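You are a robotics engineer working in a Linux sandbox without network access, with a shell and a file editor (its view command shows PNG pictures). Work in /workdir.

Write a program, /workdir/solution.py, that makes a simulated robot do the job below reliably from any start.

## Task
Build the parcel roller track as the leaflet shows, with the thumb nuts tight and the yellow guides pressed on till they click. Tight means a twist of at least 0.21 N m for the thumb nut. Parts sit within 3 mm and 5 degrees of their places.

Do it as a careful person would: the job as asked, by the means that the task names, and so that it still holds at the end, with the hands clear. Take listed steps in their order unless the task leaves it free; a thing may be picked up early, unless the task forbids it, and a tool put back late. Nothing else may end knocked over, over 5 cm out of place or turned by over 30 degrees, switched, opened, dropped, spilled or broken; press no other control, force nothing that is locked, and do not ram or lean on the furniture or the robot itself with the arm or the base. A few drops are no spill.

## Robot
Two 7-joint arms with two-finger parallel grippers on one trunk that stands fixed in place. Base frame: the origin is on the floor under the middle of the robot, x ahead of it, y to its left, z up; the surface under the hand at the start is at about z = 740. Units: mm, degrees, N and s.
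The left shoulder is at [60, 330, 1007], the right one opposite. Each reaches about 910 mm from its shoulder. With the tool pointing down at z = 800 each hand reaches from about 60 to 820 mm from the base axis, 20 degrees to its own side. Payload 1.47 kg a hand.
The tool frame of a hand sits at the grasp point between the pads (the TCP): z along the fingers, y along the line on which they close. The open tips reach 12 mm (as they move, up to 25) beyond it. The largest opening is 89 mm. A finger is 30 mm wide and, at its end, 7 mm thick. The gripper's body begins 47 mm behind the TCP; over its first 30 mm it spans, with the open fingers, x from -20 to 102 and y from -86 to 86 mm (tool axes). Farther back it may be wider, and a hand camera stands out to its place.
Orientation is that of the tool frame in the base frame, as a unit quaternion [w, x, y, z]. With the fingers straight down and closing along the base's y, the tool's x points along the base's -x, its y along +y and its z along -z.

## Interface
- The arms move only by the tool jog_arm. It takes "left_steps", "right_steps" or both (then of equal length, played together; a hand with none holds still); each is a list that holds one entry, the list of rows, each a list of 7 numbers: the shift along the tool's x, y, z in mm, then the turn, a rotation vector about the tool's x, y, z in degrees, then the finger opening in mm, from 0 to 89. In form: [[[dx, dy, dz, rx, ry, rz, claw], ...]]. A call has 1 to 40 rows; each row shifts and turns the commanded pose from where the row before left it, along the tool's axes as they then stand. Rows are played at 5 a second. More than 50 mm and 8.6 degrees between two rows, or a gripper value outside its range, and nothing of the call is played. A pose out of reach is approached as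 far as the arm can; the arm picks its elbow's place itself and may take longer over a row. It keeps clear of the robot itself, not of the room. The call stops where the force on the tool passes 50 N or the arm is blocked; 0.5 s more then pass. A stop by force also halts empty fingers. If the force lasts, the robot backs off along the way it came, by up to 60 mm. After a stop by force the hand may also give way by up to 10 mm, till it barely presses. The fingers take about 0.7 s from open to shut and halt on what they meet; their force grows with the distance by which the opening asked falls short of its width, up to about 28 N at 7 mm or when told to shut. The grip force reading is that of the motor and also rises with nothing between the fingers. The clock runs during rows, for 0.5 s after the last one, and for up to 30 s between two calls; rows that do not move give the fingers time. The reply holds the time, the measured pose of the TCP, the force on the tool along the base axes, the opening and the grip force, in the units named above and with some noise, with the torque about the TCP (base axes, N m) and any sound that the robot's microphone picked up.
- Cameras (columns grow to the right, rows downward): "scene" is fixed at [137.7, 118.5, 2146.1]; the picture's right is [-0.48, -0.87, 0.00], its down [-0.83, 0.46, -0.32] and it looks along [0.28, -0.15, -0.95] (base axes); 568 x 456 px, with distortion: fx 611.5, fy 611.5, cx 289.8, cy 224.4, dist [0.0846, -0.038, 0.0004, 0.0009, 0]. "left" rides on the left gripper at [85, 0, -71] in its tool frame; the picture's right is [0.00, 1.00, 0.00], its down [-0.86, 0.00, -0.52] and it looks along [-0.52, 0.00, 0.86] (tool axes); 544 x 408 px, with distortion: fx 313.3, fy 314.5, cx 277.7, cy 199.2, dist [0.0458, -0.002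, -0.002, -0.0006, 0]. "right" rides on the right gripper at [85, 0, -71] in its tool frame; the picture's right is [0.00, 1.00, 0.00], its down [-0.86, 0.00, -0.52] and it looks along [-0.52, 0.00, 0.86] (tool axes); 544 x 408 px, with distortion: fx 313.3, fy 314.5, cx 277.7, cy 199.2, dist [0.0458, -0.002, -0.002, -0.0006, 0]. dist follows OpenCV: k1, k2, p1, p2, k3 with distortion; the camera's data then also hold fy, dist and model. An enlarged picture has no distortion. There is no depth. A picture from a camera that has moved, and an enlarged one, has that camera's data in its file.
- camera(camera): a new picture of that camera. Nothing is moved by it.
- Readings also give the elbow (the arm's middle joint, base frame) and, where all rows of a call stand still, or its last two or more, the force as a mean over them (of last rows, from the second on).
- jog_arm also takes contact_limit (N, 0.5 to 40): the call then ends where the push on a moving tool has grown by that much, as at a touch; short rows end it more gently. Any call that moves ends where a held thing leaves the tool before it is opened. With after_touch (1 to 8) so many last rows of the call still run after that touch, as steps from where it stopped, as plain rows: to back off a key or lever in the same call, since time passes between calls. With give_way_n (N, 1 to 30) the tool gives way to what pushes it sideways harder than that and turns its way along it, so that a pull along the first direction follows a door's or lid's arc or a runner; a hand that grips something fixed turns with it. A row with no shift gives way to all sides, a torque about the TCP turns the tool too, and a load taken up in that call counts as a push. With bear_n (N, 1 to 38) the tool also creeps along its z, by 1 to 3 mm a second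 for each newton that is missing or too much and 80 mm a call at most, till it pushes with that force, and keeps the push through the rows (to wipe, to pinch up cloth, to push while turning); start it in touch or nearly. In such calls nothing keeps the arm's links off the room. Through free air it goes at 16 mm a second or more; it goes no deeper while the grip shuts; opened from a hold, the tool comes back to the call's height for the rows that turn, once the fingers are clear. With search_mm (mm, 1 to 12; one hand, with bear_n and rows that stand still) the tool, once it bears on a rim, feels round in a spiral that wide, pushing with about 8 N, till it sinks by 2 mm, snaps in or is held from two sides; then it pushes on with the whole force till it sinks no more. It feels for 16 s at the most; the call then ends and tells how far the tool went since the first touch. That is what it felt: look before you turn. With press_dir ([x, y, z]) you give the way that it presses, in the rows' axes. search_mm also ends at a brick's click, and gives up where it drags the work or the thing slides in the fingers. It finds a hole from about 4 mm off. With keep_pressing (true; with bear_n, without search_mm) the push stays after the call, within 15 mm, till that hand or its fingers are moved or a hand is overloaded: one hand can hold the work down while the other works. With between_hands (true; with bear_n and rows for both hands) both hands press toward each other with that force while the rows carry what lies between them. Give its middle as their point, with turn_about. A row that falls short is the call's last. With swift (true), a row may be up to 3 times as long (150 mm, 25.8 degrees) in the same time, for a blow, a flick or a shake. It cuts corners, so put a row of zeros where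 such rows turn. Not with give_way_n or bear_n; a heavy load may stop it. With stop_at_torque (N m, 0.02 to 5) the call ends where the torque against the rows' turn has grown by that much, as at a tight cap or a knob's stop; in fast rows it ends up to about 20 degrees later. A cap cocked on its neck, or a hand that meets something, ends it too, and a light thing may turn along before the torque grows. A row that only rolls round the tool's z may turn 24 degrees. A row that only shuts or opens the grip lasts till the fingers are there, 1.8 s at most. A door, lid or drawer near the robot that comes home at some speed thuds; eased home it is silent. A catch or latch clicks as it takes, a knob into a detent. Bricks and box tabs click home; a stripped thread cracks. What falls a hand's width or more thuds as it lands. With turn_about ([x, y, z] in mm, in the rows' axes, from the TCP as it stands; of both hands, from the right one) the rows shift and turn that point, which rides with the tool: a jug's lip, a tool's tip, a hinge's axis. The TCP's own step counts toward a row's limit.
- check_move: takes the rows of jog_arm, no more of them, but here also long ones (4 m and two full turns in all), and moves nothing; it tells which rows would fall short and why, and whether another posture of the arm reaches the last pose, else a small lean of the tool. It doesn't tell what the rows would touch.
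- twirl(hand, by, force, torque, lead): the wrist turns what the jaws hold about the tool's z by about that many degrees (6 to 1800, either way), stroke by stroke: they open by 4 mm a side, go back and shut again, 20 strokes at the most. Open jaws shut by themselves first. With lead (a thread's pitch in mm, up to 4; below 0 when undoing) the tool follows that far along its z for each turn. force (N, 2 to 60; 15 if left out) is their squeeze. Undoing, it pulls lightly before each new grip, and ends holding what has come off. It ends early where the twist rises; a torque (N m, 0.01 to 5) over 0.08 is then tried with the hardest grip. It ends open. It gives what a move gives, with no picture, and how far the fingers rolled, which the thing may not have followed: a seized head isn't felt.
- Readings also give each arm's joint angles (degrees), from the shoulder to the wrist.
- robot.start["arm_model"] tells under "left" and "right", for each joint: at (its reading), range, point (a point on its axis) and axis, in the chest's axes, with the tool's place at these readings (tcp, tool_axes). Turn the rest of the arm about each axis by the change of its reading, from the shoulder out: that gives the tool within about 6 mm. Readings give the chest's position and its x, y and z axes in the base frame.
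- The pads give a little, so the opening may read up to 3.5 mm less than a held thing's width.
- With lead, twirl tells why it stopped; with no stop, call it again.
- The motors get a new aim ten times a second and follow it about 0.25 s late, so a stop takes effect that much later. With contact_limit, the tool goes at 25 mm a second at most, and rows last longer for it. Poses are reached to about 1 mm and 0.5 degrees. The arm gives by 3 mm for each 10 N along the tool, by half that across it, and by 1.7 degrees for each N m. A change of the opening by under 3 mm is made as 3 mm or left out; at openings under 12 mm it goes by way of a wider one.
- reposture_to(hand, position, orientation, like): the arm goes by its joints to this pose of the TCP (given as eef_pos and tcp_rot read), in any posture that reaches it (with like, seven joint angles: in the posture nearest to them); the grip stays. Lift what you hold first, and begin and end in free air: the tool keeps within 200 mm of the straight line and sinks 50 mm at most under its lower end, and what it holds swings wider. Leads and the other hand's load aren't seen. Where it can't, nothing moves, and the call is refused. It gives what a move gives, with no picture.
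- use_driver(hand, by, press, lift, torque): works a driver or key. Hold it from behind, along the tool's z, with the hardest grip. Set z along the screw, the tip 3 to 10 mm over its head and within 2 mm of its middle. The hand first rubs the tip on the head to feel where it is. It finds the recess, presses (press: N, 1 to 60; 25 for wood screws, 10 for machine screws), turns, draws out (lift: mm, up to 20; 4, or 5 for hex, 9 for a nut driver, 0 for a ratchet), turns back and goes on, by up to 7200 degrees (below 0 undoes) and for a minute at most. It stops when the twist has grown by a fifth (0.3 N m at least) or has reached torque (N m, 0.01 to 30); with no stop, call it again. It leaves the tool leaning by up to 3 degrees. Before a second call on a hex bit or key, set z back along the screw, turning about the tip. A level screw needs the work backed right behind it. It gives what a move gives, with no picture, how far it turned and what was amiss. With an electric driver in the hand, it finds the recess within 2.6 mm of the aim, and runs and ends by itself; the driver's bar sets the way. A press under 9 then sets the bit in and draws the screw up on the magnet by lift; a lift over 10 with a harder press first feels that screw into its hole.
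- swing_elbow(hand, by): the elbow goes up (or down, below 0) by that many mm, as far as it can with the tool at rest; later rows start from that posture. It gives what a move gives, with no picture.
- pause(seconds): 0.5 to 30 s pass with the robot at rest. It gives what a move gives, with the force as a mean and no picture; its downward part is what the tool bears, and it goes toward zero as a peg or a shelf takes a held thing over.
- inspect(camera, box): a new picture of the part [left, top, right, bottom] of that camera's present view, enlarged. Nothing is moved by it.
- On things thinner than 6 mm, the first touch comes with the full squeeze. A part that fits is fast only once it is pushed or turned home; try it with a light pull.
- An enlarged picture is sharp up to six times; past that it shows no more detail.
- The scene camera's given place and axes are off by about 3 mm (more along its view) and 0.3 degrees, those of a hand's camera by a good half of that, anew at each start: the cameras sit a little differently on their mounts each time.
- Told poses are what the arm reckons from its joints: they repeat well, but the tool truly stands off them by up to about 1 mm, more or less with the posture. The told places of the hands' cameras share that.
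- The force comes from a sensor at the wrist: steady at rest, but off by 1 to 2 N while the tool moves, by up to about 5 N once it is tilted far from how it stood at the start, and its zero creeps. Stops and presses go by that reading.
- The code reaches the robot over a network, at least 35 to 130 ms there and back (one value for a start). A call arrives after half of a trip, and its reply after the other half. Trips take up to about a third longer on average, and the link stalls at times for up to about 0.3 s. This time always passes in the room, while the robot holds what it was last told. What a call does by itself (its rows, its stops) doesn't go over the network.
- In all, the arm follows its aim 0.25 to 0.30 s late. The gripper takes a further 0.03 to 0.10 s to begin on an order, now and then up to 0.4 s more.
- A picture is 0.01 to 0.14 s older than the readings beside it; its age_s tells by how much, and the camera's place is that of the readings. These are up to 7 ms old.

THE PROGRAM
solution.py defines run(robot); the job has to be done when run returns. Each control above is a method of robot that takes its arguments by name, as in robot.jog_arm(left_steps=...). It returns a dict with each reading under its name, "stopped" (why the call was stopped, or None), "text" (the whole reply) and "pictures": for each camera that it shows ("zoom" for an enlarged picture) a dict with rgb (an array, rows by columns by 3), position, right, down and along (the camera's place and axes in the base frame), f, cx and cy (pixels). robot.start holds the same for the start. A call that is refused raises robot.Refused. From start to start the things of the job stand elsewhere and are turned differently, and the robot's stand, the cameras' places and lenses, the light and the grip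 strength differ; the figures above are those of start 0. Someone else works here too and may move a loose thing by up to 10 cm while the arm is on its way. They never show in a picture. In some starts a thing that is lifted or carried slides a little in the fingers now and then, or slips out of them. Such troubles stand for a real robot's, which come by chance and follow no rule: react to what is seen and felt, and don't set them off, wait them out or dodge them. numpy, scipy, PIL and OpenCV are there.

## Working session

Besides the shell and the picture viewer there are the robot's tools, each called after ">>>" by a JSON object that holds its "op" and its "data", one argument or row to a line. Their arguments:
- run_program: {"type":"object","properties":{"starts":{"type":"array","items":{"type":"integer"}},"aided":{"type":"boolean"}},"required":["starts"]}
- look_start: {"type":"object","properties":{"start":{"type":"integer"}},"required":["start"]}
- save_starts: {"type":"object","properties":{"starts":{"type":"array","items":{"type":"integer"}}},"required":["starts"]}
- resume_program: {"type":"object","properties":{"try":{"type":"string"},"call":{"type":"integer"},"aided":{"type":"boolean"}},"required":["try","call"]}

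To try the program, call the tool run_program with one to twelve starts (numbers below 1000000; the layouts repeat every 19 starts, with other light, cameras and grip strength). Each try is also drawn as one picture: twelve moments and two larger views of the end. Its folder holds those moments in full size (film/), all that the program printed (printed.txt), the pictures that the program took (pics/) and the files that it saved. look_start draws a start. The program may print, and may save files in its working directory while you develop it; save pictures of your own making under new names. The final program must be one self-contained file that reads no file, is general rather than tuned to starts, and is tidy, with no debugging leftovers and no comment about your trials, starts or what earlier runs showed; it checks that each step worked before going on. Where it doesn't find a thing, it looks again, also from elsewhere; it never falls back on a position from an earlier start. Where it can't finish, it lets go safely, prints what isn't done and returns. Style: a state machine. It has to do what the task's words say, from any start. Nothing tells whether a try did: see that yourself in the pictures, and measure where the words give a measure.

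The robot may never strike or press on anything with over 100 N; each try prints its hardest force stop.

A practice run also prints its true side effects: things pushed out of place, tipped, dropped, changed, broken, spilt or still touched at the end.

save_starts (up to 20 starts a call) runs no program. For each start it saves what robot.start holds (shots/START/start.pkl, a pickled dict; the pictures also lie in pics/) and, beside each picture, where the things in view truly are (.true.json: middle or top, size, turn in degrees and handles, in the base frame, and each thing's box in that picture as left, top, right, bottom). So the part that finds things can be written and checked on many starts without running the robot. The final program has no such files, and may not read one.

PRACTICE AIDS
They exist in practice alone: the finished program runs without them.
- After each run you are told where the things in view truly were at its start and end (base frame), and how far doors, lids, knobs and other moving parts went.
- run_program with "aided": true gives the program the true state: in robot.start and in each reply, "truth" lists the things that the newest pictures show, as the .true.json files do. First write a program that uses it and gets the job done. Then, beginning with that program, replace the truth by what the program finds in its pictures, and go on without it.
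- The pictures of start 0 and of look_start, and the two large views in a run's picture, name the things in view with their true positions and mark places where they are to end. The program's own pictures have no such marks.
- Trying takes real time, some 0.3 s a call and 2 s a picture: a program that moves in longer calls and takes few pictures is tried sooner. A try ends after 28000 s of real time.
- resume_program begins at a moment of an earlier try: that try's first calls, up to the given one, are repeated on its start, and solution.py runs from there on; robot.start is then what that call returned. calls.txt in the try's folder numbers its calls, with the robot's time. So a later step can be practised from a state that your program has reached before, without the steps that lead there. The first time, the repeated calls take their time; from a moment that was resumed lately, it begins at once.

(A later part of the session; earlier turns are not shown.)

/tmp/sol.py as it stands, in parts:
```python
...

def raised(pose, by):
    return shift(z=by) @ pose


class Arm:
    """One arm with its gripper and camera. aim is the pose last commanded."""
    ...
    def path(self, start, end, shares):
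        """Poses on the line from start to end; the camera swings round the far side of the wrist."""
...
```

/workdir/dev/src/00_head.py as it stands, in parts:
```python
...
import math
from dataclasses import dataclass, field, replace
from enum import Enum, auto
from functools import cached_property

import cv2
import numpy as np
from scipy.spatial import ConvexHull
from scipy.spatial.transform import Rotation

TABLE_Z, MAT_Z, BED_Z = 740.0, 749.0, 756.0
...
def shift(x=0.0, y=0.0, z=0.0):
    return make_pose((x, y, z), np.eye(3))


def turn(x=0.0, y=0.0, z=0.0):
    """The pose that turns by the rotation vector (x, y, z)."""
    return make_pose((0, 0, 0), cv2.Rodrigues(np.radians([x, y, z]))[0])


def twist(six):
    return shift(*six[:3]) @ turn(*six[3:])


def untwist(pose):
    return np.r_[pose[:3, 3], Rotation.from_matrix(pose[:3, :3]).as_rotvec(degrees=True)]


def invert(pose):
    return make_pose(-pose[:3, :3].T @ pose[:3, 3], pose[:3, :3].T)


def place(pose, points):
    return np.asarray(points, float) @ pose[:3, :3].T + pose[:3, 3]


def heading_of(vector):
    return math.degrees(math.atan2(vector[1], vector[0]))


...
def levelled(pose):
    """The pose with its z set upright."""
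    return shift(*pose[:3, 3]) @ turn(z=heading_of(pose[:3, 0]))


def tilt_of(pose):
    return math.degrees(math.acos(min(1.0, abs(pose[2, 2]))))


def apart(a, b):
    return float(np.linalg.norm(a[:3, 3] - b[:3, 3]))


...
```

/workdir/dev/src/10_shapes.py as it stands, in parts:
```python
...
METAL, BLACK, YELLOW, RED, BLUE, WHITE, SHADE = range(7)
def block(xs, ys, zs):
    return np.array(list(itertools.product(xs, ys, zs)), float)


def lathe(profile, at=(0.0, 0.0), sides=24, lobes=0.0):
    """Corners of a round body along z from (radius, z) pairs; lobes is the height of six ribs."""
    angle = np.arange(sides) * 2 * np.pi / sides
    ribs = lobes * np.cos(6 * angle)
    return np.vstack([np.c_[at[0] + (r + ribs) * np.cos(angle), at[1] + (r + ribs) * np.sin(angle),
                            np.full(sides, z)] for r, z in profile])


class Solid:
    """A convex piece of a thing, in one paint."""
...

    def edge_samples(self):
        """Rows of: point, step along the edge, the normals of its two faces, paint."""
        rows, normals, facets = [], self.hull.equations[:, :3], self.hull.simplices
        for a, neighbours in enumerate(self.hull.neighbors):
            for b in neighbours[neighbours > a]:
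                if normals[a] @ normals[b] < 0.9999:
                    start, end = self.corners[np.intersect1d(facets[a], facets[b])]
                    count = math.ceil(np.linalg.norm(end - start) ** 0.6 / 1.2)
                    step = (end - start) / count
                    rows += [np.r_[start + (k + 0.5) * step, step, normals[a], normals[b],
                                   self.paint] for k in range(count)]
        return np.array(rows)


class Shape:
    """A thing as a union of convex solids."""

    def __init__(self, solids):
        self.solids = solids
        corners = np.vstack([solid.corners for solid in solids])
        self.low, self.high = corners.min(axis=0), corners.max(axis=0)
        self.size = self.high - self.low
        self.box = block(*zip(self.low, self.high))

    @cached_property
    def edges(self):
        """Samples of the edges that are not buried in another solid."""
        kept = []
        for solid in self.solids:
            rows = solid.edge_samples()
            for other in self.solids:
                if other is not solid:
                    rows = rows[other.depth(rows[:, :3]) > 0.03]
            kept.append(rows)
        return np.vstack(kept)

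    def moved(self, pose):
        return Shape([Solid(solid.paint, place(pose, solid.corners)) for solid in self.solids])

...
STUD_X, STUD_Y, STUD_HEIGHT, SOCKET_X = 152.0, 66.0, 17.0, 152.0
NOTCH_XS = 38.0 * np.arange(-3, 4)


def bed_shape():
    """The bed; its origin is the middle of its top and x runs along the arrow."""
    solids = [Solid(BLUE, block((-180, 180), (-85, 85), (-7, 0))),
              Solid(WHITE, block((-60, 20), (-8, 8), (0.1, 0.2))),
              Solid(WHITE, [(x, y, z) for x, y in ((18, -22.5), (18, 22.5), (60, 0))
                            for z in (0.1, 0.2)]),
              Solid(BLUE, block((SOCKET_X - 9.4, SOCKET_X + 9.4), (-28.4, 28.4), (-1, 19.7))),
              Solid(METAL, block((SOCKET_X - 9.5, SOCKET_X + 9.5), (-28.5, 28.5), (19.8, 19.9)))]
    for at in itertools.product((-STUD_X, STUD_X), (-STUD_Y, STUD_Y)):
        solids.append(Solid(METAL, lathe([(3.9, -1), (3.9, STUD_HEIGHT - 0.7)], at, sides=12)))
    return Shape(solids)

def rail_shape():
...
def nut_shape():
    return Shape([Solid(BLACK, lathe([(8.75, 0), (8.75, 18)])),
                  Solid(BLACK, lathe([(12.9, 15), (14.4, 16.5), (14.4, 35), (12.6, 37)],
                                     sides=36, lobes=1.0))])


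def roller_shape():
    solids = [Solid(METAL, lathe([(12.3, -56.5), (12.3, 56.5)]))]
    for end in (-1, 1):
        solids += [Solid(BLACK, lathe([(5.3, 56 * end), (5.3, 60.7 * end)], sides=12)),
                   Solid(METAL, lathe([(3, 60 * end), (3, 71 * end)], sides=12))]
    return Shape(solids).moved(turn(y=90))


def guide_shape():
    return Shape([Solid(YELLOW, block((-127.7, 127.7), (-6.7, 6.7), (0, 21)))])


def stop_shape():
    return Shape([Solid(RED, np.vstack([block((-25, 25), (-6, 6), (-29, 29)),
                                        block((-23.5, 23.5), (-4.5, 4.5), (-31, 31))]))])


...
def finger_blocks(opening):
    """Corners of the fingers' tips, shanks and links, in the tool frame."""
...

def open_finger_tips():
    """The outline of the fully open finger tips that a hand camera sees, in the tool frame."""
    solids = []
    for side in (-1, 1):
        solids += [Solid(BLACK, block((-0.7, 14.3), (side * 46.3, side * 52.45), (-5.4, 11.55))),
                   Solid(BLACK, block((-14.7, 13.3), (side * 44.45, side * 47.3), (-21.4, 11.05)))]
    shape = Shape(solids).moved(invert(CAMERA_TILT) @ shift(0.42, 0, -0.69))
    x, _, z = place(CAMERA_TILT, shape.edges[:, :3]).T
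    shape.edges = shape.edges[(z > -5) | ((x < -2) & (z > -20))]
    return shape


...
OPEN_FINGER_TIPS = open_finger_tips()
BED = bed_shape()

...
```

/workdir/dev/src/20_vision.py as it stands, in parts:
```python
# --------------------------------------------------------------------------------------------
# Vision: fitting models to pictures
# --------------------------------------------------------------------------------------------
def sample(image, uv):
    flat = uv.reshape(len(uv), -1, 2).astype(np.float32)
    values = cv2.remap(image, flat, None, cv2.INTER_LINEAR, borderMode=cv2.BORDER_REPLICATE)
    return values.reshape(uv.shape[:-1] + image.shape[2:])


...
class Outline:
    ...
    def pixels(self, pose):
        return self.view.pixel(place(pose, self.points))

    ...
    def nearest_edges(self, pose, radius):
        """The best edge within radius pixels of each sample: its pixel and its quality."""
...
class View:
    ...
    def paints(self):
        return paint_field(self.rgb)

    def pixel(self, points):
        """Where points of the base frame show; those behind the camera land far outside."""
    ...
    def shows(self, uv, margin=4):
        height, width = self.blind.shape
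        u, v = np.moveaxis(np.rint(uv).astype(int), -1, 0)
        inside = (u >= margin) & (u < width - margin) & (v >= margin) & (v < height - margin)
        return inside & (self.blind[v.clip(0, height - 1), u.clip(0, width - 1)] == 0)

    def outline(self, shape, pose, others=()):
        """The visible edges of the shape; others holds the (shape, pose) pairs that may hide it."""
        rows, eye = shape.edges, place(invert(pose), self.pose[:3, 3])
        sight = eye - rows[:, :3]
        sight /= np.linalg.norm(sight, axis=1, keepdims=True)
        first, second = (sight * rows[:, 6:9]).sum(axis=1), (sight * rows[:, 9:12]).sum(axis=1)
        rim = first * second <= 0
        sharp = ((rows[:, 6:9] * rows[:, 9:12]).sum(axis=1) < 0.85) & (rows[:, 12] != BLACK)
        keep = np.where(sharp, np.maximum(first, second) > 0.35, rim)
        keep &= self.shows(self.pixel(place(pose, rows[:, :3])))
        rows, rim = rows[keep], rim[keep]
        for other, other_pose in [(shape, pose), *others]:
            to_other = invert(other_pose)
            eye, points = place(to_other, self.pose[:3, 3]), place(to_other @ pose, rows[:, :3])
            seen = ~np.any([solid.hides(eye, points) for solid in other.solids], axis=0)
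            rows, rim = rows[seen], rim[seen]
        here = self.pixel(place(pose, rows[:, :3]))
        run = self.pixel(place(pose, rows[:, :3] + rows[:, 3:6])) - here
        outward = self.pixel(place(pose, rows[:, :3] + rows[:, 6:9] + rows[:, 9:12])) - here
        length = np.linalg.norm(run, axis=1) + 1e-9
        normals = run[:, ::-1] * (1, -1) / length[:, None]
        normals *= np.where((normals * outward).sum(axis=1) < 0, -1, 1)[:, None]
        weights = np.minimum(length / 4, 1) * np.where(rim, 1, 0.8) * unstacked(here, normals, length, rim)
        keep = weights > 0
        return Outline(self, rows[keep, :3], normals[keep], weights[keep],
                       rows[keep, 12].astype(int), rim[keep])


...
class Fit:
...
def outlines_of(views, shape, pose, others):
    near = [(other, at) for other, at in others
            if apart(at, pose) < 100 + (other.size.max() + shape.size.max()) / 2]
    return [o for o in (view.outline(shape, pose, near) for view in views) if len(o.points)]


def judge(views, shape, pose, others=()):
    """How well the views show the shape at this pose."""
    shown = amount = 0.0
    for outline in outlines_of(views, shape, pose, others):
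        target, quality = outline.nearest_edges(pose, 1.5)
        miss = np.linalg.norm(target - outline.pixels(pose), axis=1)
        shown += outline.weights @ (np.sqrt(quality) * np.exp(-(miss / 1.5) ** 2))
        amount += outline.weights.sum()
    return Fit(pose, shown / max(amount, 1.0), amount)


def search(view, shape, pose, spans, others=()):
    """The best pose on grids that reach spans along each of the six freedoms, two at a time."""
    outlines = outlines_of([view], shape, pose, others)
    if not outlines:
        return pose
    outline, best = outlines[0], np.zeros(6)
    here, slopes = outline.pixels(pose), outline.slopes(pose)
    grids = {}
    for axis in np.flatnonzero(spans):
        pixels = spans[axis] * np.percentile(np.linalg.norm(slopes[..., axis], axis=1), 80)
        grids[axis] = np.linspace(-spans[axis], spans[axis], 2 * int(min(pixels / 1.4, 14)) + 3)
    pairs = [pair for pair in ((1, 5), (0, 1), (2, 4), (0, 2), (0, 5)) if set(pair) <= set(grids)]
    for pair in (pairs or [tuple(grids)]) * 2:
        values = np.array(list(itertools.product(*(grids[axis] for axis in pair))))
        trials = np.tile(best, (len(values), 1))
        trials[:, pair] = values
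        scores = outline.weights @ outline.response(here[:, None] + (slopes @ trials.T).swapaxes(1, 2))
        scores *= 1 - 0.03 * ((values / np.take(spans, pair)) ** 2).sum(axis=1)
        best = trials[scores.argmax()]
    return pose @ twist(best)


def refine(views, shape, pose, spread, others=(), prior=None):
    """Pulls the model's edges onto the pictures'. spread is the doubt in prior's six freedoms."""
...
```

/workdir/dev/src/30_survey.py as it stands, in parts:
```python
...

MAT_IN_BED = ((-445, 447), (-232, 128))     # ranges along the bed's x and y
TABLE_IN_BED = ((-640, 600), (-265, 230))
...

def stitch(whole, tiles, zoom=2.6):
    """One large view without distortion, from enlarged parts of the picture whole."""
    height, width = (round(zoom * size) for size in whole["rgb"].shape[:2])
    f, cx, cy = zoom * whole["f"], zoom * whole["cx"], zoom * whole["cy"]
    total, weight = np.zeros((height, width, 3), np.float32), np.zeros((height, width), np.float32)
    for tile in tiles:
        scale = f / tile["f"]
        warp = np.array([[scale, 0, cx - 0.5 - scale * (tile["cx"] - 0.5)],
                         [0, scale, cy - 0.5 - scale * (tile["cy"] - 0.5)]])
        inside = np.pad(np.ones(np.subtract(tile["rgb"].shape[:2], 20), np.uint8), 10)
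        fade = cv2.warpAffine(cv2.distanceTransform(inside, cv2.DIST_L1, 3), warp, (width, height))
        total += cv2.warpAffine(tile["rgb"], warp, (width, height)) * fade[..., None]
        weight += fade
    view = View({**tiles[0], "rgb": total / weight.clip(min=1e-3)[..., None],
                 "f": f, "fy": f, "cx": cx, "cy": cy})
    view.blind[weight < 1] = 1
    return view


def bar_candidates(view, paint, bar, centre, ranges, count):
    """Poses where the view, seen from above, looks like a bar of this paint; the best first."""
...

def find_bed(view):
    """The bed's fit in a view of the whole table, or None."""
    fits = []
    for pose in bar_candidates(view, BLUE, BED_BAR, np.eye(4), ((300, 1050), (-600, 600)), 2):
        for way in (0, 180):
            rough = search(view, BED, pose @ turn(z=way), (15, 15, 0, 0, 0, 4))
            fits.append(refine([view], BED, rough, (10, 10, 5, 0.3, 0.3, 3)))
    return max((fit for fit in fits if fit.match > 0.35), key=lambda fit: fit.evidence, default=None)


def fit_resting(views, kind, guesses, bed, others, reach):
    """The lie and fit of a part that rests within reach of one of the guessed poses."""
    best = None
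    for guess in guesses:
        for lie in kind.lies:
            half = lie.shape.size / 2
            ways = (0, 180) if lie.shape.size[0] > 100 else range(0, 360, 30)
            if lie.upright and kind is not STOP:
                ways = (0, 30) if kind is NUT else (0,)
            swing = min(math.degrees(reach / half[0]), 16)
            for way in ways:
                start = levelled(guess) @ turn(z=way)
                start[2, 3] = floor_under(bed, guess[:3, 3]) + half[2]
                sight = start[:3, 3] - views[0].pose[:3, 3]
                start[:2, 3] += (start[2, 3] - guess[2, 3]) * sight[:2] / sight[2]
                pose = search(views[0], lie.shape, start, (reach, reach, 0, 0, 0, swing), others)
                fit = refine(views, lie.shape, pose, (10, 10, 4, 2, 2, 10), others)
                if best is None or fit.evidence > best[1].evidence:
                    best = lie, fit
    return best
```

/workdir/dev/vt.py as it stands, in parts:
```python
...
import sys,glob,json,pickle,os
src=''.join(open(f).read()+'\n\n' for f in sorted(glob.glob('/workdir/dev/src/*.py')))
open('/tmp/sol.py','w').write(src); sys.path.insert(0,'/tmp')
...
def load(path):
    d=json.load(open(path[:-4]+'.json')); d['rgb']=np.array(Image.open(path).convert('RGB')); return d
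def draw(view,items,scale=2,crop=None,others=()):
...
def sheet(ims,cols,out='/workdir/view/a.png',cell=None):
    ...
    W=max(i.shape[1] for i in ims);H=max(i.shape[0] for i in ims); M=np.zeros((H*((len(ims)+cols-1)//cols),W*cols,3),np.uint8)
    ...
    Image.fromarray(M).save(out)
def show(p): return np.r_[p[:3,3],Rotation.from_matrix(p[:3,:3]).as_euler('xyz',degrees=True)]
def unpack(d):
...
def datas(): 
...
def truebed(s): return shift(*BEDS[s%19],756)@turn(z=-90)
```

```bash
cd /workdir; python - <<'P'
f='dev/src/00_head.py'; s=open(f).read()
s=s.replace("from dataclasses import dataclass, field, replace\nfrom enum import Enum, auto\nfrom functools import cached_property\n","from dataclasses import dataclass, replace\nfrom enum import Enum, auto\nfrom functools import cached_property, lru_cache\n")
s=s.replace("from scipy.spatial import ConvexHull\n","from scipy.optimize import linear_sum_assignment\nfrom scipy.spatial import ConvexHull\n")
s=s.replace('''def heading_of(vector):''','''def raised(pose, by):
    return shift(z=by) @ pose


def heading_of(vector):''')
s=s.replace('''def tilt_of(pose):
    return math.degrees(math.acos(min(1.0, abs(pose[2, 2]))))
''','''def angle_between(a, b):
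    return math.degrees(math.acos(max(-1.0, min(1.0, float(np.dot(a, b))))))
''')
open(f,'w').write(s)

f='dev/src/10_shapes.py'; s=open(f).read()
s=s.replace('''    def edge_samples(self):''','''    def cover(self, points, up, margin):
        """How far the points have to go along up for all to stay clear of the solid by margin."""
        rate = self.normals @ up
        rate[np.abs(rate) < 1e-6] = 1e-6
        crossing = (margin - self.offsets - points @ self.normals.T) / rate
        enters, leaves = crossing[:, rate < 0].max(axis=1), crossing[:, rate > 0].min(axis=1)
        return leaves[enters < leaves].max(initial=-np.inf)

    def edge_samples(self):''')
s=s.replace('''        corners = np.vstack([solid.corners for solid in solids])
        self.low, self.high = corners.min(axis=0), corners.max(axis=0)
''','''        self.corners = np.vstack([solid.corners for solid in solids])
        self.low, self.high = self.corners.min(axis=0), self.corners.max(axis=0)
''')
s=s.replace('''    def moved(self, pose):''','''    @cached_property
    def skin(self):
        """Points on the shape, about 4 mm apart along its edges."""
        points = np.vstack([self.corners, self.edges[:, :3]])
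        return points[np.unique((points / 4).round(), axis=0, return_index=True)[1]]

    def moved(self, pose):''')
s=s.replace("lathe([(12.9, 15), (14.4, 16.5), (14.4, 35), (12.6, 37)],","lathe([(13.0, 15), (14.55, 16.5), (14.55, 35), (12.75, 37)],")
s=s.replace("NOTCH_XS = 38.0 * np.arange(-3, 4)\n",'''NOTCH_XS = 38.0 * np.arange(-3, 4)
MAT_RANGES = ((-445, 447), (-232, 128))     # along the bed's x and y, as it lies at the start
TABLE_RANGES = ((-640, 600), (-265, 230))
LEAFLET_RANGES = ((-300, 300), (145, 545))


def room_shape():
    """The table, the mat and the leaflet's tent, in the frame of the bed at the start."""
    table, (front, back) = TABLE_Z - BED_Z, LEAFLET_RANGES[1]
    return Shape([Solid(SHADE, block((-1000, 1000), (-400, 800), (-60, table))),
                  Solid(SHADE, block(*MAT_RANGES, (table, MAT_Z - BED_Z))),
                  Solid(WHITE, [(x, y, z) for x in LEAFLET_RANGES[0]
                                for y, z in ((front, table), ((front + back) / 2, 140), (back, table))])])
''')
s=s.replace('''def open_finger_tips():''','''@lru_cache
def hand_points(opening):
    """Points on the fingers, the gripper's body, its camera and the wrist, in the tool frame."""
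    pieces = finger_blocks(opening) + [block((-20, 20), (-60, 60), (-47, -110)),
                                       block((20, 102), (-18, 18), (-50, -95)),
                                       block((-45, 45), (-45, 45), (-110, -250))]
    shape = Shape([Solid(BLACK, corners) for corners in pieces])
    return np.vstack([shape.corners, shape.skin])


def open_finger_tips():''')
s=s[:s.index("BED = bed_shape()")]+'''ROOM, BED = room_shape(), bed_shape()
CHOCKS = Shape([Solid(SHADE, block((-29, 29), (-18, 18), (-12.3, -4.7)))])      # under a roller


@dataclass(frozen=True, eq=False)
class Lie:
    """A way in which a part can rest. Its z is up, and the fingers close on it along y."""
    shape: Shape
    roll: float             # about x, from the upright lie to this one
    width: float            # between the pads
    depth: float            # of the finger tips under its top
    spots: tuple = (0,)     # along x, where it may be gripped
    ways: tuple = (0,)      # headings to try, from that of its look from above
    list_angle: float = 0   # about x, by which it leans at rest
    is_round: bool = False


def make_lie(shape, rotation, *rest, **named):
    return Lie(shape.laid(turn(z=rotation[2]) @ turn(*rotation[:2])), rotation[0], *rest, **named)


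@dataclass(frozen=True, eq=False)
class Kind:
    name: str
    paint: int
    lies: tuple             # the upright one first
    bar: tuple              # length and width of its look from above, and that look's height
    entry: float            # how far it sinks between first meeting its place and resting there
    proud: float            # how much too high it rests until it is made fast
    pecks: tuple            # steps along x and y and about z by which to feel for its place

    @property
    def upright(self):
        return self.lies[0]

    @property
    def is_long(self):
        return self.upright.shape.size[0] > 100


RAIL_SPOTS = (0, -19, 19, -57, 57, -95, 95)
GUIDE_SPOTS = (0, -25, 25, -50, 50, -75, 75)
RAIL = Kind("rail", METAL,
            (make_lie(rail_shape(), (0, 0, 0), 8, 24, RAIL_SPOTS),
             make_lie(rail_shape(), (90, 0, 0), 34, 23, RAIL_SPOTS, (0, 180), list_angle=16.7)),
            (332, 26, 753), 17, 0, (1.2, 1.2, 0.4))
NUT = Kind("thumb nut", BLACK,
           (make_lie(nut_shape(), (0, 0, 0), 31, 13, ways=(0, 30), is_round=True),
            make_lie(nut_shape(), (0, 90, 0), 31, 22, (5,), tuple(range(0, 360, 30))),
            make_lie(nut_shape(), (0, 180, 0), 31, 30, ways=(0, 30), is_round=True)),
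           (26, 26, 774), 6, 7, (1.5, 1.5, 0))
ROLLER = Kind("roller", METAL,
              (make_lie(roller_shape(), (0, 0, 0), 25, 16, (0, -15, 15, -30, 30)),),
              (113, 25, 762), 15, 0, (1.2, 1.5, 0))
GUIDE = Kind("side guide", YELLOW,
             (make_lie(guide_shape(), (0, 0, 0), 14, 12, GUIDE_SPOTS),
              make_lie(guide_shape(), (90, 0, 0), 21, 11, GUIDE_SPOTS),
              make_lie(guide_shape(), (180, 0, 0), 14, 16, GUIDE_SPOTS, ways=())),
             (256, 14, 760), 4, 1.3, (0, 1.3, 0.5))
STOP = Kind("end stop", RED,
            (make_lie(stop_shape(), (0, 0, 0), 12, 22, ways=(0, 90)),
             make_lie(stop_shape(), (0, 90, 0), 12, 22, (0, 15), (0, 90)),
             make_lie(stop_shape(), (90, 0, 90), 50, 10, (0, 15), (0, 45, 90, 135))),
            (50, 14, 775), 3, 17, (1.3, 1.3, 0))
'''
open(f,'w').write(s)

f='dev/src/20_vision.py'; s=open(f).read()
s=s.replace('''    def outline(self, shape, pose, others=()):''','''    def mask(self, bodies):
        """The pixels that convex bodies, given by their corners, cover; with a small margin."""
        covered = np.zeros_like(self.blind)
        for corners in bodies:
            cv2.fillConvexPoly(covered, cv2.convexHull(self.pixel(corners).round().astype(np.int32)), 1)
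        return cv2.dilate(covered, np.ones((9, 9)))

    def outline(self, shape, pose, others=()):''')
open(f,'w').write(s)
P
cat > dev/src/25_table.py <<'P'
# --------------------------------------------------------------------------------------------
# What is known of the table
# --------------------------------------------------------------------------------------------

@dataclass(eq=False)
class Part:
    """A loose part. pose is that of its lie's shape."""
    kind: Kind
    lie: Lie
    pose: np.ndarray


@dataclass(eq=False)
class Slot:
    """A place on the bed. Its poses are in the bed's frame."""
    kind: Kind
    home: np.ndarray
    found: np.ndarray = None    # where its part was last seen; None while it is empty
    done: bool = False
    tries: int = 0


def make_slots():
    """All places in the leaflet's order; within a step the far side and the arrow's head first."""
    sides, across = (STUD_Y, -STUD_Y), turn(z=90)
    return [*(Slot(RAIL, shift(0, y, 17)) for y in sides),
            *(Slot(NUT, shift(x, y, 22.5)) for x in (STUD_X, -STUD_X) for y in sides),
            *(Slot(ROLLER, shift(x, 0, 22) @ across) for x in NOTCH_XS[::-1]),
            *(Slot(GUIDE, shift(0, y, 39.5)) for y in sides),
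            Slot(STOP, shift(SOCKET_X, 0, 31) @ across)]


def within(ranges, point):
    return all(low <= value <= high for (low, high), value in zip(ranges, point))


def overlap(things, points, margin):
    """How far the points have to rise to clear the (shape, pose) pairs; below 0 they are clear."""
    most = -np.inf
    for shape, pose in things:
        to_shape = invert(pose)
        local, reach = place(to_shape, points), margin + 1 + 60 * math.hypot(*to_shape[:2, 2])
        near = local[np.all((local > shape.low - (reach, reach, np.inf))
                            & (local < shape.high + (reach, reach, 200)), axis=1)]
        if len(near):
            most = max(most, *(solid.cover(near, to_shape[:3, 2], margin) for solid in shape.solids))
    return most


class Table:
    """The poses of the room, the bed, the parts laid on it and the loose parts."""

    def __init__(self, bed):
        self.room = self.bed = bed
        self.slots, self.loose, self.chocks = make_slots(), [], []
        self.track = BED        # the bed with the rails that lie on it

    def slots_of(self, kind):
        return [slot for slot in self.slots if slot.kind is kind]

    def empty_slots(self, kind):
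        return [slot for slot in self.slots_of(kind) if slot.found is None]

    def laid(self, *kinds, but=None):
        return [(slot.kind.upright.shape, self.bed @ slot.found) for slot in self.slots
                if slot.found is not None and slot is not but and (slot.kind in kinds or not kinds)]

    def assembly(self, but=None):
        return [(BED, self.bed), *self.laid(but=but)]

    def things(self, but=None):
        """All that a hand has to stay clear of, but for one slot's or one loose part."""
        rollers = [levelled(part.pose) for part in self.loose if part.kind is ROLLER]
        return [(ROOM, self.room), *self.assembly(but),
                *((CHOCKS, pose) for pose in self.chocks + rollers),
                *((part.lie.shape, part.pose) for part in self.loose if part is not but)]

    def record(self, slot, found):
        slot.found = found
        if slot.kind is RAIL:
            rails = [shape.moved(invert(self.bed) @ pose) for shape, pose in self.laid(RAIL)]
            self.track = Shape([solid for shape in (BED, *rails) for solid in shape.solids])

    def seat(self, slot):
        """Where the slot's part belongs in the bed's frame, given how its rails truly lie."""
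        rails = [rail for rail in self.slots_of(RAIL)
                 if slot.kind is ROLLER or (slot.kind is GUIDE and rail.home[1, 3] == slot.home[1, 3])]
        offsets = [untwist(rail.found @ invert(rail.home)) for rail in rails]
        return twist(np.mean(offsets, axis=0)) @ slot.home if rails else slot.home

    def rested(self, lie, pose):
        """The lie, level at the pose's place and heading, on what lies under its middle line."""
        pose = levelled(pose) @ turn(x=lie.list_angle)
        bottom = place(pose, lie.shape.corners)[:, 2].min()
        line = place(pose, np.outer(np.linspace(-0.4, 0.4, 41), lie.shape.size * (1, 0, 0)))
        line[:, 2] = bottom
        return raised(pose, max(TABLE_Z - bottom,
                                overlap([(ROOM, self.room), *self.assembly()], line, 0.0)))
P
python - <<'P'
f='/workdir/dev/src/30_survey.py'; s=open(f).read()
s=s[:s.index("MAT_IN_BED =")]+s[s.index("def stitch"):s.index("def find_bed")]
s=s.replace("def stitch(","def stitch(",1)
s+='''def find_bed(view):
    """The bed's pose in a view of the whole table, or None."""
    fits = []
    for pose in bar_candidates(view, BLUE, (*BED.size[:2], BED_Z), np.eye(4),
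                               ((300, 1050), (-600, 600)), 2):
        for way in (0, 180):
            rough = search(view, BED, pose @ turn(z=way), (15, 15, 0, 0, 0, 4))
            fits.append(refine([view], BED, rough, (10, 10, 5, 0.05, 0.05, 3)))
    best = max(fits, key=lambda fit: fit.evidence, default=None)
    return best.pose if best and best.match > 0.3 else None


LEVEL_SPREAD = (10, 10, 0.05, 0.05, 0.05, 10)
FREE_SPREAD = (10, 10, 4, 0.3, 2, 10)


def fit_resting(view, kind, guess, table, close_up):
    """The part that rests near the guessed pose, and its fit. In a close-up it may lie aslant."""
    others, eye, results = table.assembly(), view.pose[:3, 3], []
    for lie in kind.lies:
        swing = 16 if not kind.is_long else math.degrees(24 / lie.shape.size[0])
        for way, slant in itertools.product(lie.ways, (0, 12) if close_up else (0,)):
            start = table.rested(lie, guess @ turn(z=way))
            sight = guess[:3, 3] - eye
            start[:2, 3] += (start[2, 3] - guess[2, 3]) * sight[:2] / sight[2]
            rough = search(view, lie.shape, start, (12, 12, 1.5 * slant, 0, slant, swing), others)
            fit = refine([view], lie.shape, rough, FREE_SPREAD if slant else LEVEL_SPREAD, others)
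            doubt = 0.005 * slant + (0.0 if lie is kind.upright else 0.05)
            results.append((fit.match - doubt, Part(kind, lie, fit.pose), fit))
    return max(results, key=lambda result: result[0])[1:]


def fit_closely(views, part, table):
    """The part as several close views show it; level on what is under it unless they differ."""
    others = table.assembly()
    fit = refine(views, part.lie.shape, part.pose, FREE_SPREAD, others)
    level = table.rested(part.lie, fit.pose)
    sag = abs(level[2, 3] - fit.pose[2, 3]) + abs(fit.pose[2, 0]) * part.lie.shape.high[0]
    if sag < 7:
        fit = refine(views, part.lie.shape, level, LEVEL_SPREAD, others)
    return way_up(views, replace(part, pose=fit.pose))


def way_up(views, part):
    """A guide with the lie that its upper face shows: plain, with its channel or with its seam."""
    if part.kind is not GUIDE:
        return part
    upright, on_side, upside_down = GUIDE.lies
    ys = np.arange(-6.5, 6.6, 0.5)
    face = block(np.arange(-110, 111, 5), ys, part.lie.shape.high[2:]).reshape(-1, len(ys), 3)
    lines = [sample(view.rgb, uv)[view.shows(uv).all(axis=1), :, :2].sum(axis=2)
             for view in views for uv in [view.pixel(place(part.pose, face))]]
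    lines = np.vstack(lines)
    if not len(lines):
        return part
    profile = np.median(lines / lines.max(axis=1, keepdims=True).clip(min=1.0), axis=0)
    if part.lie is on_side:
        seam_on_left = profile[ys > 3].min() < profile[ys < -3].min()
        return replace(part, pose=part.pose @ turn(z=0 if seam_on_left else 180))
    return replace(part, lie=upside_down if np.ptp(profile[np.abs(ys) <= 4]) > 0.1 else upright)


def find_parts(view, table, phantoms, close_up=False):
    """The loose parts still to be laid that the view shows, each with how sure it is.

    What is found is painted out, so that it is not taken for something else. phantoms holds
    parts that a closer look did not bear out.
    """
    def paint_out(shape, pose, paint):
        bodies = [place(pose, solid.corners) for solid in shape.solids if solid.paint == paint]
        view.paints[view.mask(bodies) > 0, paint] = 0.0

    for (shape, pose), paint in itertools.product(table.assembly(), (METAL, BLACK, YELLOW, RED)):
        paint_out(shape, pose, paint)
    found = []
    for kind in (GUIDE, STOP, RAIL, NUT, ROLLER):
        wanted, rated = len(table.empty_slots(kind)), []
        for guess in bar_candidates(view, kind.paint, kind.bar, table.room, TABLE_RANGES,
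                                    wanted + 4) if wanted else ():
            part, fit = fit_resting(view, kind, guess, table, False)
            printed = within(LEAFLET_RANGES, place(invert(table.room), part.pose[:3, 3]))
            doubts = printed + sum(p.kind is kind and apart(p.pose, part.pose) < 15 for p in phantoms)
            if fit.amount > 10:
                rated.append((fit.match * 0.5 ** doubts, part))
        chosen = []
        for sureness, part in sorted(rated, key=lambda entry: -entry[0]):
            if sureness > 0.25 and len(chosen) < wanted and not any(clash(part, p) for p in chosen):
                chosen.append(part)
                paint_out(part.lie.shape, part.pose, kind.paint)
        found += chosen
    return found


def clash(a, b):
    """Whether two parts would have to be in the same place."""
    offset = place(invert(b.pose), a.pose[:3, 3])
    return bool(np.all(np.abs(offset[:2]) < 0.75 * b.lie.shape.size[:2]))
'''
s=s.replace("def find_parts(view, table, phantoms, close_up=False):","def find_parts(view, table, phantoms):").replace("that the view shows, each with how sure it is.","that the view shows.")
open(f,'w').write(s)
P
sed -i 's/^def truebed.*/def truebed(s): return shift(*BEDS[s%19],756)@turn(z=-90)\nKINDS=(RAIL,NUT,ROLLER,GUIDE,STOP)\nNM={"rail":"notched rail","thumb nut":"thumb nut","roller":"steel roller","side guide":"side guide","end stop":"end stop"}/' dev/vt.py
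cat > /tmp/t4.py <<'P'
import sys; sys.path.insert(0,'/workdir/dev')
from vt import *
import time, sol
def scenes():
    for s in (6,16,18):
        d=pickle.load(open(f'runs/013_start{s}/scene.pkl','rb')); yield s,stitch(d[0]['pictures']['scene'],[r['pictures']['zoom'] for r in d[1:]]),d[0]['truth']
    for s,D in datas(): yield s,unpack(D['scene']),D['truth']
of=sol.fit_resting
def spy(view,k,g,*a):
    p,F=of(view,k,g,*a); tr=np.array([x['centre'] for x in truth if x['name']==NM[k.name]]); e=np.linalg.norm((tr-F.pose[:3,3])[:,:2],axis=1).min()
    log.setdefault(k.name,[]).append(f"{F.match:.2f}"+('' if p.lie is k.upright else f'L{k.lies.index(p.lie)}')+(f'({e:.0f})' if e>2.5 else '')); return p,F
sol.fit_resting=spy
for s,v,truth in scenes():
    t=time.time(); B=find_bed(v); v.pose=truebed(s)@invert(B)@v.pose; T=Table(truebed(s)); log={}
    P=find_parts(v,T,[]); bad=[p.kind.name for p in P if np.linalg.norm(np.array([x['centre'] for x in truth if x['name']==NM[p.kind.name]])[:,:2]-p.pose[:2,3],axis=1).min()>6]
    print(s,len(P),bad,f'{time.time()-t:.0f}s')
    for k,l in log.items(): print('    ',k,*l)
P
python /tmp/t4.py
```

```text
6 15 ['roller'] 5s
     side guide 0.87 0.86 0.62(59) 0.65(55) 0.61(65) 0.54(65)
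     end stop 0.64 0.53L1(6) 0.64 0.57L1(5) 0.30L2(17)
     rail 0.71 0.67 0.27(464) 0.34L1(664) 0.33(20) 0.24(182)
     thumb nut 0.73 0.65 0.69 0.61 0.62 0.12(176) 0.18L1(142) 0.69
     roller 0.27(523) 0.56 0.54 0.52 0.54 0.65 0.46(29) 0.21(47) 0.20(55) 0.35(77) 0.23(42)
16 12 ['rail'] 5s
     side guide 0.79 0.79 0.60(56) 0.60(56) 0.52(64) 0.52(65)
     end stop 0.77L1(3) 0.63 0.77L1(3) 0.43L1(16) 0.43(17)
     rail 0.64 0.32L1(66) 0.36(16) 0.24(642) 0.25(530) 0.30(584)
     thumb nut 0.77 0.70 0.74 0.63 0.32(328) 0.34L1(330) 0.27(259) 0.27L1(322)
     roller 0.55 0.58 0.32(459) 0.51 0.38(182) 0.22(45) 0.20(56) 0.13(37) 0.36(466) 0.18(41) 0.25(204)
18 16 ['roller', 'roller', 'roller'] 5s
     side guide 0.66 0.56 0.45(64) 0.45(66) 0.38(60) 0.39(68)
     end stop 0.17(6) 0.61 0.18L2(5) 0.61 0.25(3)
     rail 0.69 0.69 0.35L1(26) 0.29(473) 0.32(582) 0.28L1(248)
     thumb nut 0.70 0.73 0.64 0.73 0.73 0.61(4) 0.64 0.58L2(6)
     roller 0.46 0.48 0.48 0.45(17) 0.17(47) 0.16(47) 0.45 0.31(24) 0.27(396) 0.44(33) 0.32(76)
1 16 [] 5s
     side guide 0.66 0.55 0.47(57) 0.46(50) 0.37(48) 0.38(60)
     end stop 0.74 0.75 0.47(7) 0.75 0.40(13)
     rail 0.70 0.74 0.23(522) 0.32(26) 0.29(464) 0.26(583)
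     thumb nut 0.86 0.91 0.84 0.73 0.71 0.32(401) 0.84 0.37L1(382)
     roller 0.51 0.48 0.44 0.49 0.55 0.54 0.52 0.35(185) 0.29(441) 0.40(18) 0.30(200)
11 16 [] 6s
     side guide 0.56 0.37(55) 0.47 0.34(64) 0.33(68) 0.28(119)
     end stop 0.66 0.44 0.67 0.27(19) 0.29L2(11)
     rail 0.69 0.73 0.20(522) 0.29(463) 0.39L1(30) 0.27(582)
     thumb nut 0.88 0.80 0.60 0.65 0.60 0.19(200) 0.22(196) 0.18(219)
     roller 0.41 0.51 0.46 0.53 0.51 0.50 0.50 0.35(215) 0.37(17) 0.24(480) 0.20(44)
14 16 ['roller'] 6s
     side guide 0.52 0.43L1(5) 0.39(53) 0.28(64) 0.37(55) 0.36(60)
     end stop 0.62 0.60 0.61 0.62 0.30(18)
     rail 0.79 0.78 0.33(27) 0.24(466) 0.17(580) 0.29(521)
     thumb nut 0.86 0.84 0.86 0.87 0.27L1(234) 0.84 0.27L1(234) 0.24L1(292)
     roller 0.47 0.45 0.53 0.54 0.53 0.32 0.56 0.31(373) 0.37(17) 0.20(43) 0.18(42)
4 16 ['roller'] 6s
     side guide 0.52 0.43(53) 0.49L1 0.34(60) 0.36L1(64) 0.30L1(59)
     end stop 0.63 0.63 0.43(4) 0.31L2(5) 0.53
     rail 0.73 0.69 0.31(579) 0.33(522) 0.25(468) 0.23(659)
     thumb nut 0.78 0.85 0.85 0.83 0.84 0.83 0.79 0.85
     roller 0.49 0.49 0.52 0.55 0.31(3) 0.54 0.54 0.43(18) 0.27(406) 0.24(43) 0.18(43)
```

```bash
cd /workdir; sed -i 's/wanted + 4) if wanted else ():/2 * wanted + 3) if wanted else ():/' dev/src/30_survey.py; cat >> /tmp/t4.py <<'P'
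    ims=globals().setdefault('ims',[])
    if s in (14,4,18): ims.append(draw(v,[(p.lie.shape,p.pose) for p in P if p.kind is ROLLER],2,30))
    if s==16: ims.append(draw(v,[(p.lie.shape,p.pose) for p in P if p.kind in (RAIL,GUIDE)],2,30))
sheet(ims,2,cell=(800,650))
P
python /tmp/t4.py | grep -v "guide\|stop\|nut"
```

```text
6 15 ['roller'] 7s
     rail 0.71 0.67 0.27(464) 0.34L1(664) 0.33(20) 0.24(182) 0.28(461)
     roller 0.27(523) 0.56 0.54 0.52 0.54 0.65 0.46(29) 0.21(47) 0.20(55) 0.35(77) 0.23(42) 0.32(23) 0.23(42) 0.21(598) 0.31(32) 0.34(32) 0.46(29)
16 15 ['rail', 'roller'] 6s
     rail 0.64 0.32L1(66) 0.36(16) 0.24(642) 0.25(530) 0.30(584) 0.25(720)
     roller 0.55 0.58 0.32(459) 0.51 0.38(182) 0.22(45) 0.20(56) 0.13(37) 0.36(466) 0.18(41) 0.25(204) 0.55 0.36(78) 0.19(49) 0.18(41) 0.52 0.41(28)
18 16 ['roller', 'roller', 'roller'] 8s
     rail 0.69 0.69 0.35L1(26) 0.29(473) 0.32(582) 0.28L1(248) 0.28(525)
     roller 0.46 0.48 0.48 0.45(17) 0.17(47) 0.16(47) 0.45 0.31(24) 0.27(396) 0.44(33) 0.32(76) 0.28(28) 0.18(42) 0.27(28) 0.27(28) 0.28(626) 0.18(40)
1 16 [] 8s
     rail 0.70 0.74 0.23(522) 0.32(26) 0.29(464) 0.26(583) 0.29(658)
     roller 0.51 0.48 0.44 0.49 0.55 0.54 0.52 0.35(185) 0.29(441) 0.40(18) 0.30(200) 0.18(44) 0.17(42) 0.28(401) 0.17(43) 0.16(47) 0.33(28)
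11 16 [] 8s
     rail 0.69 0.73 0.20(522) 0.29(463) 0.39L1(30) 0.27(582) 0.38L1(5)
     roller 0.41 0.51 0.46 0.53 0.51 0.50 0.50 0.35(215) 0.37(17) 0.24(480) 0.20(44) 0.20(44) 0.17(48) 0.16(42) 0.15(49) 0.27(402) 0.33(80)
14 16 ['roller'] 7s
     rail 0.79 0.78 0.33(27) 0.24(466) 0.17(580) 0.29(521) 0.37L1(31)
     roller 0.47 0.45 0.53 0.54 0.53 0.32 0.56 0.31(373) 0.37(17) 0.20(43) 0.18(42) 0.18(48) 0.16(48) 0.19(43) 0.37(80) 0.28(28) 0.22(46)
4 16 ['roller'] 7s
     rail 0.73 0.69 0.31(579) 0.33(522) 0.25(468) 0.23(659) 0.26(92)
     roller 0.49 0.49 0.52 0.55 0.31(3) 0.54 0.54 0.43(18) 0.27(406) 0.24(43) 0.18(43) 0.21(43) 0.20(47) 0.22(47) 0.16(47) 0.28(395) 0.24(29)
```

View /workdir/view/a.png

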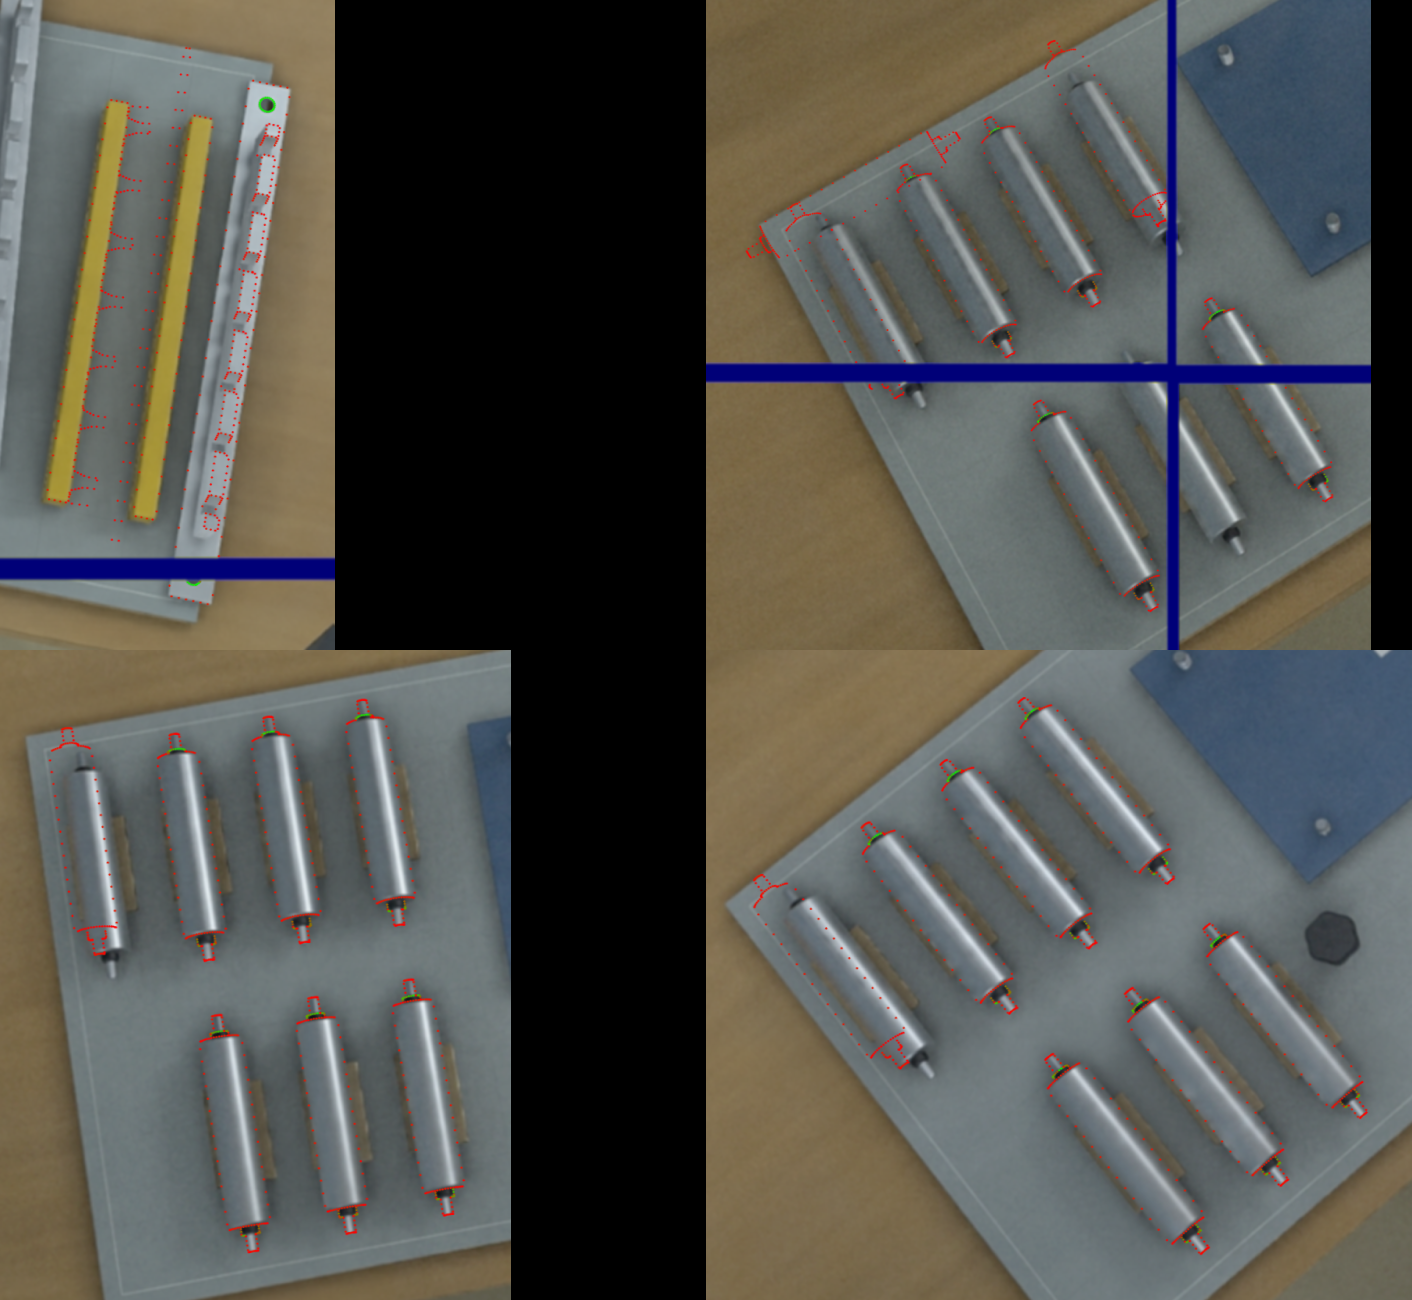

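```bash
cd /workdir; python - <<'P'
f='dev/src/20_vision.py'; s=open(f).read()
old=s[s.index("def judge("):s.index("def search(")]
new='''def judge(views, shape, pose, others=()):
    """How well the views show the shape at this pose. Each of its four sides has to show."""
    shown, amounts = np.zeros(4), np.zeros(4)
    for outline in outlines_of(views, shape, pose, others):
        here = outline.pixels(pose)
        target, quality = outline.nearest_edges(pose, 1.5)
        seen = np.sqrt(quality) * np.exp(-((target - here) ** 2).sum(axis=1) / 1.5 ** 2)
        lengthwise = (outline.pixels(pose @ shift(x=1)) - here).mean(axis=0)
        angles = np.degrees(np.arctan2(*outline.normals.T[::-1])) - heading_of(lengthwise)
        sides = np.rint(angles / 90).astype(int) % 4
        shown += np.bincount(sides, outline.weights * seen, 4)
        amounts += np.bincount(sides, outline.weights, 4)
    if not amounts.any():
        return Fit(pose, 0.0, 0.0)
    shares = np.log(shown / amounts.clip(min=1e-6) + 0.05)
    return Fit(pose, math.exp(np.average(shares, weights=amounts.clip(max=8))) - 0.05, amounts.sum())


'''
s=s.replace(old,new)
s=s.replace('''
    @property
    def evidence(self):
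        return (self.match - 0.3) * self.amount
''','')
open(f,'w').write(s)
f='dev/src/30_survey.py'; s=open(f).read()
s=s.replace("key=lambda fit: fit.evidence","key=lambda fit: fit.match")
s=s.replace('''    def paint_out(shape, pose, paint):
        bodies = [place(pose, solid.corners) for solid in shape.solids if solid.paint == paint]
        view.paints[view.mask(bodies) > 0, paint] = 0.0

    for (shape, pose), paint in itertools.product(table.assembly(), (METAL, BLACK, YELLOW, RED)):
        paint_out(shape, pose, paint)
''','''    for (shape, pose), paint in itertools.product(table.assembly(), (METAL, BLACK, YELLOW, RED)):
        bodies = [place(pose, solid.corners) for solid in shape.solids if solid.paint == paint]
        view.paints[view.mask(bodies) > 0, paint] = 0.0
''')
s=s.replace("                paint_out(part.lie.shape, part.pose, kind.paint)\n","                view.paints[view.mask([place(part.pose, part.lie.shape.corners)]) > 0] = 0.0\n")
s=s.replace("math.degrees(24 / lie.shape.size[0])","math.degrees(30 / lie.shape.size[0])").replace("(12, 12, 1.5 * slant, 0, slant, swing)","(18, 14, 1.5 * slant, 0, slant, swing)")
open(f,'w').write(s)
P
python /tmp/t4.py
```

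```text
6 15 [] 7s
     side guide 0.77 0.82 0.33(59) 0.60(55) 0.32(65) 0.27(66) 0.24(113)
     end stop 0.58 0.58 0.58 0.58 0.20(4)
     rail 0.66 0.64 0.19(463) 0.22(659) 0.27(14) 0.19L1(163) 0.22(461)
     thumb nut 0.72 0.61 0.68 0.60 0.59 0.15(185) 0.11(136) 0.68 0.14(185) 0.12(177) 0.12(115)
     roller 0.15(523) 0.53 0.51 0.50 0.53 0.62 0.25(29) 0.20(61) 0.20(57) 0.21(77) 0.20(42) 0.22(23) 0.20(42) 0.26(25) 0.27(23) 0.25(29) 0.49
16 13 [] 6s
     side guide 0.76 0.76 0.38(46) 0.38(55) 0.29(52) 0.28(54) 0.25(110)
     end stop 0.74L1(3) 0.74L1(3) 0.73L1(3) 0.39L1(9) 0.39(11)
     rail 0.66 0.13(63) 0.21(641) 0.22(531) 0.23(584) 0.29L1(11) 0.21(731)
     thumb nut 0.76 0.67 0.72 0.58 0.22(328) 0.23(328) 0.24(258) 0.20(320) 0.23(274) 0.21L1(346) 0.20L1(613)
     roller 0.53 0.53 0.22(459) 0.50 0.30(183) 0.20(45) 0.21(60) 0.13(40) 0.35(450) 0.16(41) 0.34(196) 0.53 0.18(75) 0.19(49) 0.16(41) 0.51 0.24(28)
18 14 ['roller'] 7s
     side guide 0.58 0.51 0.20(55) 0.25(55) 0.15(49) 0.18(59) 0.13(120)
     end stop 0.14(15) 0.59 0.16(8) 0.58 0.11(5)
     rail 0.68 0.68 0.29L1(26) 0.21(473) 0.21(583) 0.16(239) 0.20(525)
     thumb nut 0.63 0.72 0.62 0.71 0.71 0.60(4) 0.71 0.62 0.67 0.71 0.71
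     roller 0.45 0.38 0.46 0.36(17) 0.16(47) 0.13(60) 0.44 0.22(24) 0.10(390) 0.36(17) 0.17(76) 0.19(20) 0.23(41) 0.18(28) 0.20(20) 0.16(626) 0.19(38)
1 16 [] 8s
     side guide 0.63 0.50 0.32(53) 0.22(51) 0.14(46) 0.15(54) 0.27L1(7)
     end stop 0.73 0.73 0.73 0.72 0.35(5)
     rail 0.70 0.73 0.17(522) 0.19(24) 0.22(464) 0.21(583) 0.18(658)
     thumb nut 0.87 0.92 0.85 0.69 0.70 0.29(404) 0.85 0.30(374) 0.85 0.87 0.70
     roller 0.48 0.46 0.43 0.47 0.50 0.51 0.50 0.20(185) 0.14(441) 0.29(18) 0.28(200) 0.16(45) 0.15(42) 0.17(401) 0.14(43) 0.15(47) 0.29(18)
11 16 [] 7s
     side guide 0.52 0.14(44) 0.46 0.14(54) 0.13(57) 0.10(109) 0.16(49)
     end stop 0.61 0.64 0.64 0.21(14) 0.16(9)
     rail 0.67 0.70 0.20(521) 0.20(464) 0.24L1(33) 0.22(583) 0.27L1(5)
     thumb nut 0.88 0.80 0.49 0.63 0.49 0.14(199) 0.19(195) 0.62 0.16(216) 0.18(177) 0.80
     roller 0.41 0.47 0.45 0.49 0.49 0.47 0.49 0.21(215) 0.30(17) 0.14(480) 0.18(45) 0.19(44) 0.16(48) 0.15(42) 0.13(49) 0.18(402) 0.17(80)
14 16 [] 6s
     side guide 0.49 0.32L1(5) 0.23(53) 0.15(64) 0.20(53) 0.15(59) 0.12(107)
     end stop 0.56 0.58 0.56 0.58 0.36(4)
     rail 0.71 0.74 0.18(24) 0.21(464) 0.18(581) 0.21(521) 0.21(12)
     thumb nut 0.85 0.84 0.86 0.87 0.17L1(232) 0.86 0.17L1(232) 0.14(288) 0.12(266) 0.14(277) 0.11(283)
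     roller 0.45 0.45 0.51 0.51 0.51 0.34 0.54 0.16(373) 0.29(17) 0.18(43) 0.18(44) 0.19(47) 0.12(49) 0.17(43) 0.22(80) 0.29(17) 0.21(46)
4 16 ['roller'] 7s
     side guide 0.46 0.24(53) 0.40L1 0.17(50) 0.21L1(59) 0.13L1(52) 0.13(119)
     end stop 0.62 0.61 0.60 0.18(7) 0.60
     rail 0.71 0.68 0.22(579) 0.21(522) 0.20(466) 0.19(659) 0.18(572)
     thumb nut 0.77 0.85 0.84 0.83 0.85 0.83 0.78 0.85 0.85 0.85 0.12(137)
     roller 0.48 0.50 0.48 0.52 0.32(3) 0.50 0.51 0.32(18) 0.15(406) 0.24(43) 0.15(43) 0.20(43) 0.19(47) 0.22(47) 0.13(47) 0.15(396) 0.32(18)
```

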